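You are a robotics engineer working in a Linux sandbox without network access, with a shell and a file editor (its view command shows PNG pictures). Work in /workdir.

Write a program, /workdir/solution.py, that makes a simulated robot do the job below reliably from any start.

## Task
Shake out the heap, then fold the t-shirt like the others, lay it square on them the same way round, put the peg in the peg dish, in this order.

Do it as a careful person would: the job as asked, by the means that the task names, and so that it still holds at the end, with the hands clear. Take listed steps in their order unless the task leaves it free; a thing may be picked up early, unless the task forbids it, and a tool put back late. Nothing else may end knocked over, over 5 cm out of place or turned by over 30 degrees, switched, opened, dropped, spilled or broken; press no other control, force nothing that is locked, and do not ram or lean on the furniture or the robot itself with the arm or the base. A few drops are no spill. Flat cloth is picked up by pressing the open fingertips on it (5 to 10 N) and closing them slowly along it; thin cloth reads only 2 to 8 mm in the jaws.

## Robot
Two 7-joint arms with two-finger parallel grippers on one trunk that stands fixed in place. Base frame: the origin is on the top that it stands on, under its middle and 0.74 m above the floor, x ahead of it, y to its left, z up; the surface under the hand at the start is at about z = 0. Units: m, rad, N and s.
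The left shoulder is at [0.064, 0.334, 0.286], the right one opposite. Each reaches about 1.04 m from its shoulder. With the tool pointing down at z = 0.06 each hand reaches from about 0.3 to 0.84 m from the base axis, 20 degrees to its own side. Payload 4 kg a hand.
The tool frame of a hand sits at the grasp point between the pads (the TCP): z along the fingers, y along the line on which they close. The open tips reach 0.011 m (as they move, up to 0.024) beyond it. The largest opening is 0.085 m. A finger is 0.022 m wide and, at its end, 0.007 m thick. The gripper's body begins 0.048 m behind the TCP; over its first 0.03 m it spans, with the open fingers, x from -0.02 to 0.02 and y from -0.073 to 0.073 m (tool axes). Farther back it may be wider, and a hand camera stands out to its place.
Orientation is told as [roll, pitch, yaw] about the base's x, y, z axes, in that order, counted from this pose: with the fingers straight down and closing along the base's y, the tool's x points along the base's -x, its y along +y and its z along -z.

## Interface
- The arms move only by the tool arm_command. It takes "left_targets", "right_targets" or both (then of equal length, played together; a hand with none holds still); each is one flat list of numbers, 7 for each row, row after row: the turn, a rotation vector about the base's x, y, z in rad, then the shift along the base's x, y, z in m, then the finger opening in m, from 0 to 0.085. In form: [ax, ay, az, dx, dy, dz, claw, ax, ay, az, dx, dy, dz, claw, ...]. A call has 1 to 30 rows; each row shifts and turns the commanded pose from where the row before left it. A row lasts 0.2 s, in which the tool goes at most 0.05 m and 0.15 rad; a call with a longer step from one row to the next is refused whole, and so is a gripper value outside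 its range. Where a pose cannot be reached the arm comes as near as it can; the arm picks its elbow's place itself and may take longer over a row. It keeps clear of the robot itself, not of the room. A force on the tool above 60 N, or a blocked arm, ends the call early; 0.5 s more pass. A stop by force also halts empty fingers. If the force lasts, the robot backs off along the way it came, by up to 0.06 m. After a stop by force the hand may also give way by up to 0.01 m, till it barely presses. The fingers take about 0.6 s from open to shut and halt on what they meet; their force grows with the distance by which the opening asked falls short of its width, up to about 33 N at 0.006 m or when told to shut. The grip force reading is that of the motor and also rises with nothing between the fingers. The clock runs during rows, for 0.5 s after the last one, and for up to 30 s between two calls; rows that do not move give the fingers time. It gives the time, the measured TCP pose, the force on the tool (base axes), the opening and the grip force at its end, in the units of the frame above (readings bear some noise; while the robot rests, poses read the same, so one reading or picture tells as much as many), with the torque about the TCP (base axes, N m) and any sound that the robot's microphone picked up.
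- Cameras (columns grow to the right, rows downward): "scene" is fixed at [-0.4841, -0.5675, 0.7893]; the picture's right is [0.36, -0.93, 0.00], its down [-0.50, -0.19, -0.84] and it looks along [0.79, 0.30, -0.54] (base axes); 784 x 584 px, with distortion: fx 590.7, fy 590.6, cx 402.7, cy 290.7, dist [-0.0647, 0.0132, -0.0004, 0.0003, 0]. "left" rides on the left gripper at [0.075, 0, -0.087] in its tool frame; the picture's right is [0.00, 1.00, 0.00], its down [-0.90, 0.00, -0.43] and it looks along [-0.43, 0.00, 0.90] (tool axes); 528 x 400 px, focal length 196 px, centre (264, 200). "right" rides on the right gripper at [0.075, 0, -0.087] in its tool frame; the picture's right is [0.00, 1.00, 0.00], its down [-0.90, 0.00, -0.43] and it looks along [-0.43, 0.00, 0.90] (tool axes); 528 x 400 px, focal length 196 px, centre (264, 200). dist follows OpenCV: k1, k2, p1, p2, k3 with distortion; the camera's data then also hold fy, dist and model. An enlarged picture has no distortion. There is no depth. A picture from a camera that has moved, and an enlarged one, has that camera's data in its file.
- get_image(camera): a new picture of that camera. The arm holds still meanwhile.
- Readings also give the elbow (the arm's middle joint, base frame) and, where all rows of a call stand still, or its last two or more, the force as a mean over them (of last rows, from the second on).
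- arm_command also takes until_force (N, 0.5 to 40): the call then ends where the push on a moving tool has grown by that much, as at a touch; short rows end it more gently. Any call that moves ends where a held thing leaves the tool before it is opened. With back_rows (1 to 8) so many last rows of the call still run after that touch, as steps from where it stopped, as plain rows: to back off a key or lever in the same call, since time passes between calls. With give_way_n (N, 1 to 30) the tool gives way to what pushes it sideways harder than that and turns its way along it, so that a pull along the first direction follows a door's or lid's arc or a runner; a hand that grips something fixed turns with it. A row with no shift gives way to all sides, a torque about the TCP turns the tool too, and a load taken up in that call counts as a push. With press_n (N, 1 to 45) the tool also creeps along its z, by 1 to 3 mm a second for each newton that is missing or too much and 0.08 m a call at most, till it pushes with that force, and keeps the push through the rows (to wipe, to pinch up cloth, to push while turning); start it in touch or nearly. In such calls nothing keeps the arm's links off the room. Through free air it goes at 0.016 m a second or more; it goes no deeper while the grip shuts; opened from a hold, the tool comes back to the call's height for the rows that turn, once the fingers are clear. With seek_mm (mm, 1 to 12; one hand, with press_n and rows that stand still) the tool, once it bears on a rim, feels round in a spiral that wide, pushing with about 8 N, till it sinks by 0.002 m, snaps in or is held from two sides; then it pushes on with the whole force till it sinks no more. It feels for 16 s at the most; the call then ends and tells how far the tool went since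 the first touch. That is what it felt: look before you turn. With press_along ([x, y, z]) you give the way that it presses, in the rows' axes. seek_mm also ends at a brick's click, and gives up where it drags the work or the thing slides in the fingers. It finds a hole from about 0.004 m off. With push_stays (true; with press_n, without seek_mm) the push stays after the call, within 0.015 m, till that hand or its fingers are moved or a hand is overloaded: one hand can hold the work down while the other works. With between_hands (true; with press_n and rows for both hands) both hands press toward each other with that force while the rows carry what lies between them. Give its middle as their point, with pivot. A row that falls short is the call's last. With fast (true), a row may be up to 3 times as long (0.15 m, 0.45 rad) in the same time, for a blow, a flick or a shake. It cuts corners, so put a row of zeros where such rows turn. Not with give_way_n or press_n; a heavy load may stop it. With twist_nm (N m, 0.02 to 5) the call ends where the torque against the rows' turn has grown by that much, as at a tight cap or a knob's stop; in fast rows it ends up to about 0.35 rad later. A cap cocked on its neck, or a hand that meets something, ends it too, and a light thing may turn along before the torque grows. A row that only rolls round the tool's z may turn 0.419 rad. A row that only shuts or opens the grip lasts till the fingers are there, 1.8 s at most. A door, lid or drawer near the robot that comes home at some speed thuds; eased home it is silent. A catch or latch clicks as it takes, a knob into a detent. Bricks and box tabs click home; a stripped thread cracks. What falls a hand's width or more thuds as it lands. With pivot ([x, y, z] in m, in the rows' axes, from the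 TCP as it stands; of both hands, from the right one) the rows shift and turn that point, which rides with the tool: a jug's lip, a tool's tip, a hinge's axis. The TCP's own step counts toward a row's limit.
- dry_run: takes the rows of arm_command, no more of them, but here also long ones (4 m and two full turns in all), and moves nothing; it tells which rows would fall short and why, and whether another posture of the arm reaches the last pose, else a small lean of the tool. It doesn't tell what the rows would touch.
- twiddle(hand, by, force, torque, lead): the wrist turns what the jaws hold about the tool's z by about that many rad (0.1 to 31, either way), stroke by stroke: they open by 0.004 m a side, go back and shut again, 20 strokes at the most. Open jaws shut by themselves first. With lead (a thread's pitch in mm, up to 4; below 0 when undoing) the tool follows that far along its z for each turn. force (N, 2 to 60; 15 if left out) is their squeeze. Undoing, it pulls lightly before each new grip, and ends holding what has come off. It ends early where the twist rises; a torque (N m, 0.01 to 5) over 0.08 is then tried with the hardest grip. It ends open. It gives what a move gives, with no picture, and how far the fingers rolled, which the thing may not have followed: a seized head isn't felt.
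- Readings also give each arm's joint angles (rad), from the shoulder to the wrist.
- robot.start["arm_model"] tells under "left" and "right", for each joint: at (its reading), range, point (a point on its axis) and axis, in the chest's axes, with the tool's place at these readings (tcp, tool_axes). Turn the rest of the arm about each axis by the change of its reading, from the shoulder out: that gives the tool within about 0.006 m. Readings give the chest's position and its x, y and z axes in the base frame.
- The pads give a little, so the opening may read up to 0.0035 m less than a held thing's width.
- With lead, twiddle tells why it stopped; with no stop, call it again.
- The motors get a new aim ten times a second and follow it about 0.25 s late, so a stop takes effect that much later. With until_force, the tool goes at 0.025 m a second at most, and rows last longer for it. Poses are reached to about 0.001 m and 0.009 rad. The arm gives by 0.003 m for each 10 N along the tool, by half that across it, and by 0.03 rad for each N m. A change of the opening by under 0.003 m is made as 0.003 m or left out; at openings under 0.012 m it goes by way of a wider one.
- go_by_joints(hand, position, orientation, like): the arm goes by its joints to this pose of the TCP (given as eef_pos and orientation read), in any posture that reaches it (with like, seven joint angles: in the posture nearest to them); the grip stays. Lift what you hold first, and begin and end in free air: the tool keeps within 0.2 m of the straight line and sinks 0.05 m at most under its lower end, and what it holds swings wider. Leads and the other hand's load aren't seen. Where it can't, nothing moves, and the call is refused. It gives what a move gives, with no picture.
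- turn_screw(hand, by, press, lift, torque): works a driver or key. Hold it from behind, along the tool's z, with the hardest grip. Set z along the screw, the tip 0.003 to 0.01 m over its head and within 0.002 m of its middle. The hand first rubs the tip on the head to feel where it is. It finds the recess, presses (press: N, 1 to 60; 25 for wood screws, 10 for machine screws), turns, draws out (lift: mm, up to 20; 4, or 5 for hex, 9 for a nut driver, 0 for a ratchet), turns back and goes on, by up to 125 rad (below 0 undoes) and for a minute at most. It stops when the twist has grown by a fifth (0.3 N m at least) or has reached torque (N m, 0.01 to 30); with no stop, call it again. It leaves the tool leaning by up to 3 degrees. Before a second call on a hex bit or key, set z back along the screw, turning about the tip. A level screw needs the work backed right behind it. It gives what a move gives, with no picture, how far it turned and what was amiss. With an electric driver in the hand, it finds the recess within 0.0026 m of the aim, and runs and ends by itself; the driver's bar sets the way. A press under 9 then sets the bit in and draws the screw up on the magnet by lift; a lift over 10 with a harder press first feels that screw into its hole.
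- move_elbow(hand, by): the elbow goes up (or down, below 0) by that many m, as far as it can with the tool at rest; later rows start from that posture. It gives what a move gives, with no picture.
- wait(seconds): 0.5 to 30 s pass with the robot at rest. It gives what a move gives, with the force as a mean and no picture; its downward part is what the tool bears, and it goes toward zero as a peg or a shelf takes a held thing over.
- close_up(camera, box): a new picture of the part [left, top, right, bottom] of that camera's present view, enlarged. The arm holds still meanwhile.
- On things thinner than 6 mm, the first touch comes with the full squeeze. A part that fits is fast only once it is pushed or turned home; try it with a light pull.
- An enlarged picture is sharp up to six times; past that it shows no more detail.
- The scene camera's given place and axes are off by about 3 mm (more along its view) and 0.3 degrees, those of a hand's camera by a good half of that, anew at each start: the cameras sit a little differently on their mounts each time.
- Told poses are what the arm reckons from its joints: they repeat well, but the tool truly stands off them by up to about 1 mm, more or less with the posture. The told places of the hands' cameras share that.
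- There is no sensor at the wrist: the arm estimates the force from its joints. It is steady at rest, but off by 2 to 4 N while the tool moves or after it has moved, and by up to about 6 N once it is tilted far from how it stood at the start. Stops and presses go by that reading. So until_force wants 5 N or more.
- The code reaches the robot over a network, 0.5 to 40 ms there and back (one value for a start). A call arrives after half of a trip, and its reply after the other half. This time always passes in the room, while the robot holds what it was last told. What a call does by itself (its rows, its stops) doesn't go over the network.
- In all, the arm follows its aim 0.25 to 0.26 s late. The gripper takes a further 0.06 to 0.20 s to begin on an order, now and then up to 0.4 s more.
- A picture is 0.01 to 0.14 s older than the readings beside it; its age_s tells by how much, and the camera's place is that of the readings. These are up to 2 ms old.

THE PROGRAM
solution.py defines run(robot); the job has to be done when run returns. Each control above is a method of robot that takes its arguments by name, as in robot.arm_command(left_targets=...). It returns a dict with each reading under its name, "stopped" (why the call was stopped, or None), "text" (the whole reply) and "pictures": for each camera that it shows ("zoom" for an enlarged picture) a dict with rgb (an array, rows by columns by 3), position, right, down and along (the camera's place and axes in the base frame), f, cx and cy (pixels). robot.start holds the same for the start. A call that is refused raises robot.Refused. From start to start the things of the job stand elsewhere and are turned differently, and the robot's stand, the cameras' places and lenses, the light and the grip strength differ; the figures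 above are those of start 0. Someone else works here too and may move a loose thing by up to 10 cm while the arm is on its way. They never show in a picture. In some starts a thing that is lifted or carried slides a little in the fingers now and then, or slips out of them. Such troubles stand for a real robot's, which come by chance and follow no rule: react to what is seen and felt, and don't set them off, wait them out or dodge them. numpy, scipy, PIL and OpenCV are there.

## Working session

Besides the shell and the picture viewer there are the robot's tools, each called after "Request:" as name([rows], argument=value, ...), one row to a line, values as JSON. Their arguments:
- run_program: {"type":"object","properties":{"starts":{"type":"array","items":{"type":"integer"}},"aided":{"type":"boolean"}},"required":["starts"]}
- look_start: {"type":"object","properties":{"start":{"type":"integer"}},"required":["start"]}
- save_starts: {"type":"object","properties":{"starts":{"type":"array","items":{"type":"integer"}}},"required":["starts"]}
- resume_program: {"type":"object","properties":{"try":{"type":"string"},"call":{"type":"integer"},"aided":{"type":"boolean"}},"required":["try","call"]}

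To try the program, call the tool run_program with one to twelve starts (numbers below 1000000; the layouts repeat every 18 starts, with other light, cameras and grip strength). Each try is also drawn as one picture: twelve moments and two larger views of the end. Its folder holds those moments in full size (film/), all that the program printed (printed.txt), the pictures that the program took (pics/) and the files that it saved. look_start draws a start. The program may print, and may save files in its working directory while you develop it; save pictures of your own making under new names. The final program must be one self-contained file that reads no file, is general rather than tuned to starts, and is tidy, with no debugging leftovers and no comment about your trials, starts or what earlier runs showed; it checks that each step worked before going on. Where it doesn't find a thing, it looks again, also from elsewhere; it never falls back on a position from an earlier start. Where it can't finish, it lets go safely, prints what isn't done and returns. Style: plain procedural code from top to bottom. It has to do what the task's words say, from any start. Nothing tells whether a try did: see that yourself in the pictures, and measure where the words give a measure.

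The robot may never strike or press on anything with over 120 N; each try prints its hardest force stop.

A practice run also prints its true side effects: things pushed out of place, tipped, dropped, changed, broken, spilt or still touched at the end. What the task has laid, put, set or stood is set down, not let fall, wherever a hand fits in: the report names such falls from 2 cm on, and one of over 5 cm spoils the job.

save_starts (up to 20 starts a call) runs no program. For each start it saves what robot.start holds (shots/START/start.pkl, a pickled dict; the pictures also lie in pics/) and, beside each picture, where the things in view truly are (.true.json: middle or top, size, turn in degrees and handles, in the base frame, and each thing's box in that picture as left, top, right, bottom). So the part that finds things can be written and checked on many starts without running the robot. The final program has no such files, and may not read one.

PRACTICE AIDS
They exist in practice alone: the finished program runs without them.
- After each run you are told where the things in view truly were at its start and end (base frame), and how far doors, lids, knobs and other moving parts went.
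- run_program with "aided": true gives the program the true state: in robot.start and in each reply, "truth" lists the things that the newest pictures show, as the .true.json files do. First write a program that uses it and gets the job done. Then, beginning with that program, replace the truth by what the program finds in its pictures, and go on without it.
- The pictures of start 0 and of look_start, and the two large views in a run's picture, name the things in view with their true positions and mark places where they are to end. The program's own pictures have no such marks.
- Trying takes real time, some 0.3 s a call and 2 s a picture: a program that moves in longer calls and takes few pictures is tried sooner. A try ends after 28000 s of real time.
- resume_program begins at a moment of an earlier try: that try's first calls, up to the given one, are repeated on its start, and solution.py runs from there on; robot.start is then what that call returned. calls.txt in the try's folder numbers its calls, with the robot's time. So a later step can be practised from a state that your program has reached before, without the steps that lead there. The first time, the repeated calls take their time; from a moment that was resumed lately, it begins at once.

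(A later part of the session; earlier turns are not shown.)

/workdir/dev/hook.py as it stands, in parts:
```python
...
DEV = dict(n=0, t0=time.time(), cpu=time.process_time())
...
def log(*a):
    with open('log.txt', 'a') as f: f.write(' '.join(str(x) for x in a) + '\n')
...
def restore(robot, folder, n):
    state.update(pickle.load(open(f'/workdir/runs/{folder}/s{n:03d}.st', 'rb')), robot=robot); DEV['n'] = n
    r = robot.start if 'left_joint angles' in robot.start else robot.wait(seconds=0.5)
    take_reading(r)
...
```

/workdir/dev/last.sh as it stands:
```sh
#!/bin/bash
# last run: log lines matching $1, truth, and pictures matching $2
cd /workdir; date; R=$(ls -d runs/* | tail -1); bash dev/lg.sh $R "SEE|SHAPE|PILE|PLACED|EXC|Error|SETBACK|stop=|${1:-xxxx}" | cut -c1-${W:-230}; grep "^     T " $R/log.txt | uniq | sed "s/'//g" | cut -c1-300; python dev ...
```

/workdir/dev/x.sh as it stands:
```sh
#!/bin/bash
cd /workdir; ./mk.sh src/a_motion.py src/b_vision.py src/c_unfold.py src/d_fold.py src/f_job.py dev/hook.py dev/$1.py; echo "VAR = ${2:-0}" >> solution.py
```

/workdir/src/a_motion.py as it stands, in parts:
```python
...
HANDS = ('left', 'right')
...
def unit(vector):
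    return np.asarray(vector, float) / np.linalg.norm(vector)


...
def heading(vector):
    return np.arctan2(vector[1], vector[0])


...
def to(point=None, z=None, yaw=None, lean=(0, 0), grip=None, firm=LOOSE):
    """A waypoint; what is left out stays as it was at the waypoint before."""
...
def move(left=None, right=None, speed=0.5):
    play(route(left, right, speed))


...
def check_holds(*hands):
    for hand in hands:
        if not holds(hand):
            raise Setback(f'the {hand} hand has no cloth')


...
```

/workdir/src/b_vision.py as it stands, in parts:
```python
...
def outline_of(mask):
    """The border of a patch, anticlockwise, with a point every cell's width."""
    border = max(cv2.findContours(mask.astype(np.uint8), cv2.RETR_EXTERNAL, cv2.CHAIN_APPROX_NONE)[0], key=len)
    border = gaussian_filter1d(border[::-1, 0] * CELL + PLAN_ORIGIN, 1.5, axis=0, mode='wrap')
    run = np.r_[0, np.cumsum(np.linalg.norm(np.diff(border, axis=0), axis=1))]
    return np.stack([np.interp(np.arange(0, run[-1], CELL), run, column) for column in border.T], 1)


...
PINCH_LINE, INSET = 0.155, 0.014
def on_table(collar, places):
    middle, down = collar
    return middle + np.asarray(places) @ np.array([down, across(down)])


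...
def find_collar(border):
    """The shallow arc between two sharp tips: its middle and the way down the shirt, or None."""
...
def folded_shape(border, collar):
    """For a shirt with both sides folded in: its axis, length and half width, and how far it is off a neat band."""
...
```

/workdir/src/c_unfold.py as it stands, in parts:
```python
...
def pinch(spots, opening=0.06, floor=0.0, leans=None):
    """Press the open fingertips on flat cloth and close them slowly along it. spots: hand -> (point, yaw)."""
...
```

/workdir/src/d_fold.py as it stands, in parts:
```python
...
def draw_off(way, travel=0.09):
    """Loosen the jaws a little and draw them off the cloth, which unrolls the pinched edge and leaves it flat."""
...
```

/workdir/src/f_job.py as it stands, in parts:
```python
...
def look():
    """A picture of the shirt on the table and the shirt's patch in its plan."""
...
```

View /workdir/v/a.png

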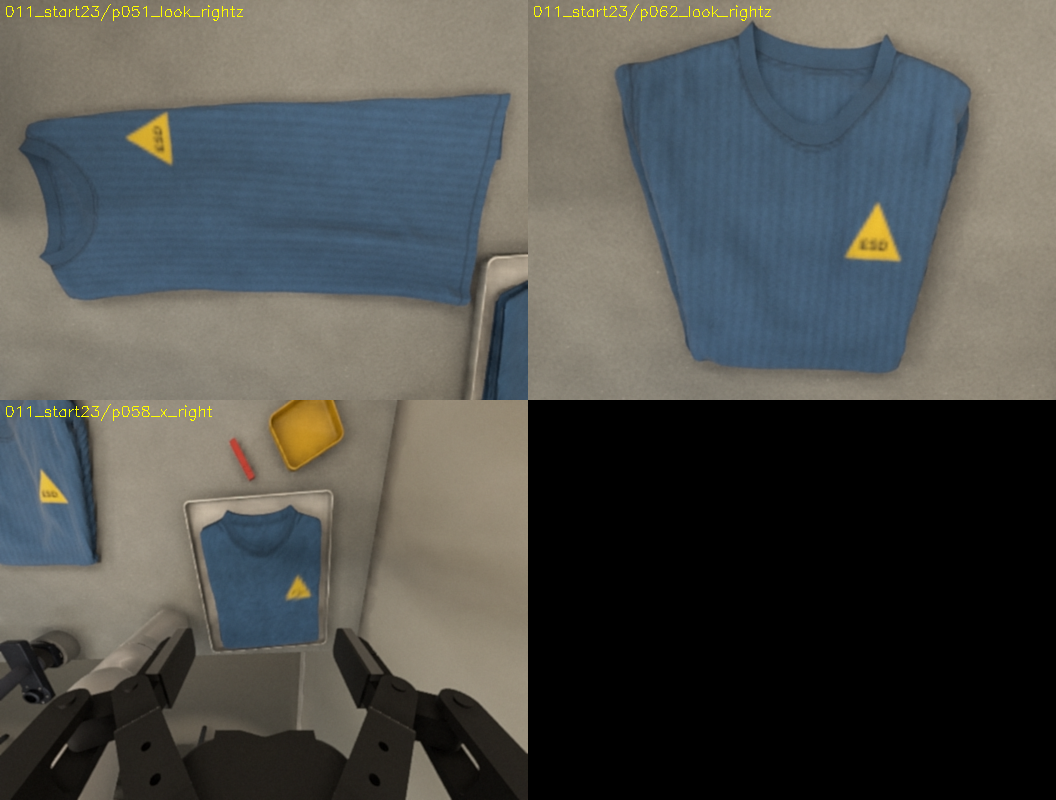

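View /workdir/start0/pics/000_scene.png

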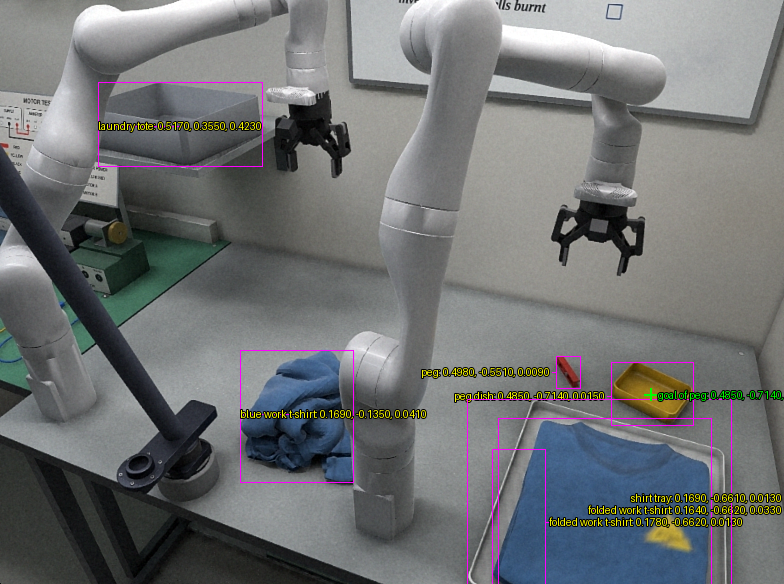

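```bash
cd /workdir; mkdir -p src_v3 && cp src/* src_v3/; cat > dev/x1.py <<'EOF'
def fold_in_half(axis, half):
    grip = 0.358
    sides = dict(zip(HANDS, (INSET - half, half - INSET)))
    pinch({hand: (on_table(axis, [grip, sides[hand]]), heading(axis[1]) + 1.5 * np.pi) for hand in HANDS}, 0.05)
    stations = [(0.27, 0.17), (0.15, 0.255), (0.3, 0.27), (0.43, 0.235), (0.52, 0.12), (0.56, 0.04)]
    move(speed=0.3, **{hand: [to(on_table(axis, [down, sides[hand]]), z=z, firm=(0.6, 1, 4)) for down, z in stations] for hand in HANDS})
    check_holds(*HANDS)
    draw_off(axis[1], 0.06)
def main(robot):
    restore(robot, '011_start23', 51); DEV['snap'] = 'fold_in_half'
    fold_in_half((np.array([0.439, 0.269]), unit([0.015, -1.0])), 0.132)
    picture, mask = look(); border = outline_of(mask); collar = find_collar(border)
    log('SHAPE', collar and folded_shape(border, collar))
EOF
ls runs/011_start23 | head -40; bash dev/x.sh x1; cat dev/lg.sh; cat dev/show.py
```

```text
calls.txt
film
film.png
log.txt
p050_overview_right.pkl
p051_look_rightz.pkl
p058_x_right.pkl
p061_overview_right.pkl
p062_look_rightz.pkl
pics
printed.txt
s049.st
s050.st
s051.st
s052.st
s053.st
s054.st
s055.st
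s056.st
s057.st
s058.st
s059.st
s060.st
s061.st
s062.st
solution.py
#!/bin/bash
# compact log
grep -v "^     T " $1/log.txt | sed 's/ arm_command//; s/ stop=None//; s/ cpu=[0-9.]*//; s/F=\[[^]]*, \([^],]*\)\]/Fz=\1/' | awk '/^     [lr] /{printf "%s",$0; next}{printf "\n%s",$0}' | sed 's/  */ /g; s/\[ /[/g; s/ \]/]/g' | grep -E "${2:-.}"
import sys; sys.path.insert(0,'/workdir/dev')
from util import *
def marked(f,res=0.002,x=(-0.1,0.78),y=(-0.9,0.5),z=0.005,raw=False):
    p=load(f)
    if raw: return p['rgb']
    im=top(p,z,x,y,res).copy(); T=p.get('truth')
    if T:
        for k,c in list(enumerate(T['own_corners']))+[('N',T['neck'])]:
            q=(int((y[1]-c[1])/res),int((x[1]-c[0])/res)); cv2.circle(im,q,3,(255,0,255),1); cv2.putText(im,str(k),(q[0]+4,q[1]),0,0.45,(255,0,255))
    return im
if __name__=='__main__':
    out,cols,w=sys.argv[1],int(sys.argv[2]),int(sys.argv[3]); fs=[f for f in sys.argv[4:] if f!='raw']
    sheet([marked(f,raw='raw' in sys.argv) for f in fs],cols,'/workdir/v/'+out+'.png',w or None,[f.replace('runs/','')[:-4] for f in fs])
```

Request:
resume_program(try="011_start23", call=51, aided=true)

```text
start 23: the program ran to its end; ended at 136 s after 11 calls; force stops 0; side effects: none; picture: runs/020_start23/film.png
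truly, at the start (base frame, m): blue work t-shirt middle [0.169, -0.085, 0.041], its own corners (two of the hem, then the upper outer ends) [[0.074, -0.097, 0.009], [0.177, -0.063, 0.001], [0.082, -0.192, 0.008], [0.095, -0.021, 0.001]], the middle of its top edge [0.274, -0.119, 0.004], 12% lying open; peg middle [0.449, -0.557, 0.009], turned -61.0 degrees; peg dish top [0.498, -0.689, 0.004], turned -61.0 degrees; peg dish middle [0.498, -0.689, 0.015], turned -61.0 degrees; folded work t-shirt middle [0.175, -0.601, 0.033], turned -86.0 degrees; folded work t-shirt middle [0.188, -0.593, 0.013], turned -88.0 degrees; shirt tray middle [0.18, -0.598, 0.013], turned -87.0 degrees
truly, at the end (base frame, m): blue work t-shirt middle [0.448, -0.196, 0.013], its own corners (two of the hem, then the upper outer ends) [[0.375, -0.062, 0.011], [0.518, -0.068, 0.007], [0.47, -0.102, 0.008], [0.479, -0.102, 0.02]], the middle of its top edge [0.448, -0.024, 0.002], 29% lying open; peg middle [0.449, -0.557, 0.009], turned -61.0 degrees; peg dish top [0.498, -0.689, 0.004], turned -61.0 degrees; laundry tote middle [0.521, 0.405, 0.423], turned -93.0 degrees
```

```bash
cd /workdir; bash dev/last.sh "fold_in_half"; R=$(ls -d runs/* | tail -1); cat > dev/snaps.py <<'EOF'
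import sys,glob,cv2,numpy as np
R=sorted(glob.glob('/workdir/runs/*'))[-1] if len(sys.argv)<2 else sys.argv[1]
fs=sorted(glob.glob(R+'/q*.jpg')); ims=[cv2.resize(cv2.imread(f),(523,389)) for f in fs]
for im,f in zip(ims,fs): cv2.putText(im,f.split('/')[-1],(5,15),0,0.5,(0,255,255))
while len(ims)%3: ims.append(0*ims[0])
cv2.imwrite('/workdir/v/b.png',np.vstack([np.hstack(ims[i:i+3]) for i in range(0,len(ims),3)]))
EOF
python dev/snaps.py
```

```text
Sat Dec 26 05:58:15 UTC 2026
#52 [20s t=123.7] fold_in_half>pinch rows=10 l [0.326 -0.092 0.025] o=[-0.06 -0. 3.16] Fz=9.9 w=0.05 f=1.8 q=[1.04 0.82 0.11 1.63 -0.19 0.74 -0.83] r [0.564 -0.087 0.025] o=[-0.07 -0. 3.16] Fz=7.4 w=0.0507 f=1.2 q=[0.31 0.95 -0.24
#54 [66s t=127.3] fold_in_half>pinch rows=8 l [0.327 -0.093 0.029] o=[-0.06 -0. 3.16] Fz=5.3 w=0.0059 f=18.6 q=[1.04 0.81 0.11 1.63 -0.19 0.74 -0.83] r [0.564 -0.086 0.029] o=[-0.06 -0. 3.16] Fz=3.5 w=0.0048 f=32.6 q=[0.31 0.95 -0
#56 [150s t=131.6] fold_in_half rows=17 l [0.328 -0.291 0.037] o=[0.03 -0.08 3.15] Fz=1.7 w=0.0059 f=18.1 q=[1.22 1.08 0.14 0.94 -0.16 1.05 -1.09] r [0.564 -0.29 0.038] o=[-0.05 -0.09 3.16] Fz=0.5 w=0.0044 f=32.5 q=[0.01 0.83 -0.1
#58 [176s t=133.6] fold_in_half>draw_off rows=7 l [0.329 -0.35 0.069] o=[0.03 -0.18 3.16] Fz=0.2 w=0.0129 f=0.0 q=[1.22 1.11 0.13 0.77 -0.18 1.09 -1.12] r [0.565 -0.35 0.071] o=[-0.02 -0.13 3.16] Fz=-1.9 w=0.0126 f=0.0 q=[-0.05 0.
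SHAPE ((array([0.44 , -0.007]), array([0.041, -0.999])), np.float64(0.3634838432366324), np.float64(0.14497952864234934), np.float64(0.011945999488965436))
     T {centre: [0.448, -0.196, 0.013], top_z: 0.042, own_corners: [[0.375, -0.062, 0.011], [0.518, -0.068, 0.007], [0.47, -0.102, 0.008], [0.479, -0.102, 0.02]], lies_open: 0.29, neck: [0.448, -0.024, 0.002]}
```

View /workdir/v/a.png

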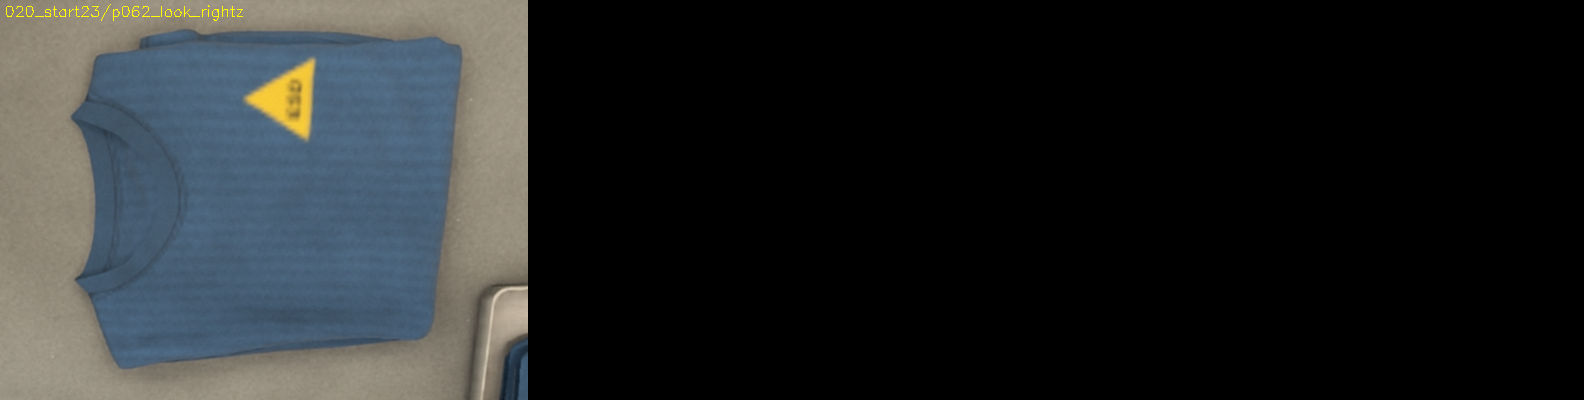

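```bash
cd /workdir; cat dev/util.py | head -60; python dev/show.py a 2 0 runs/020_start23/p062*.pkl runs/011_start23/p051*.pkl
```

```text
import pickle, numpy as np, cv2, json, glob, os
from PIL import Image
def load(f):
    if f.endswith('.pkl'): return pickle.load(open(f,'rb'))
    d=json.load(open(f[:-4]+'.json')); d={k:(np.array(v) if isinstance(v,list) else v) for k,v in d.items()}
    d['rgb']=np.array(Image.open(f).convert('RGB')); return d
def proj(p,P):
    d=np.asarray(P,float)-p['position']; z=d@p['along']; x=d@p['right']/z; y=d@p['down']/z
    if 'dist' in p:
        k1,k2,p1,p2,k3=p['dist']; r=x*x+y*y; s=1+k1*r+k2*r*r+k3*r**3
        x,y=x*s+2*p1*x*y+p2*(r+2*x*x),y*s+p1*(r+2*y*y)+2*p2*x*y
    u=p['f']*x+p['cx']; v=p.get('fy',p['f'])*y+p['cy']
    return np.where(z>0,u,-1e4),np.where(z>0,v,-1e4)
def ray(p,u,v):
    x=(u-p['cx'])/p['f']; y=(v-p['cy'])/p.get('fy',p['f'])
    if 'dist' in p:
        x,y=cv2.undistortPoints(np.array([[[x,y]]],float),np.eye(3),np.array(p['dist'],float))[0,0]
    return p['along']+x*p['right']+y*p['down']
def onz(p,u,v,z=0):
    r=ray(p,u,v); return p['position']+r*(z-p['position'][2])/r[2]
def tri(obs):
    A=np.zeros((3,3));b=np.zeros(3)
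    for p,u,v in obs:
        r=ray(p,u,v);r/=np.linalg.norm(r);M=np.eye(3)-np.outer(r,r);A+=M;b+=M@p['position']
    return np.linalg.solve(A,b)
def top(p,z=0,x=(-0.25,0.8),y=(-0.95,0.6),res=0.002,grid=True):
    X,Y=np.meshgrid(np.arange(x[1],x[0],-res),np.arange(y[1],y[0],-res),indexing='ij')
    u,v=proj(p,np.stack([X,Y,np.full_like(X,z)],-1))
    im=cv2.remap(p['rgb'],(u-0.5).astype('f4'),(v-0.5).astype('f4'),cv2.INTER_LINEAR)
    if grid:
        for gx in np.arange(np.ceil(x[0]*10)/10,x[1],0.1):
            r=int(round((x[1]-gx)/res)); im[r:r+1,::3]=(255,255,0); cv2.putText(im,f'{gx:.1f}',(0,r),0,0.35,(255,0,0))
        for gy in np.arange(np.ceil(y[0]*10)/10,y[1],0.1):
            c=int(round((y[1]-gy)/res)); im[::3,c:c+1]=(255,255,0); cv2.putText(im,f'{gy:.1f}',(c,10),0,0.35,(255,0,0))
    return im
def sheet(ims,cols,name,w=None,labels=None):
    ims=[np.array(Image.open(i).convert('RGB')) if isinstance(i,str) else i for i in ims]
    if w: ims=[cv2.resize(i,(w,int(i.shape[0]*w/i.shape[1])),interpolation=cv2.INTER_AREA) for i in ims]
    W=max(i.shape[1] for i in ims);H=max(i.shape[0] for i in ims)
    out=np.zeros((H*((len(ims)+cols-1)//cols),W*cols,3),'u1')
    for k,i in enumerate(ims):
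        out[k//cols*H:k//cols*H+i.shape[0],k%cols*W:k%cols*W+i.shape[1]]=i
        if labels: cv2.putText(out,str(labels[k]),(k%cols*W+4,k//cols*H+16),0,0.5,(255,255,0),1)
    Image.fromarray(out).save(name)
```

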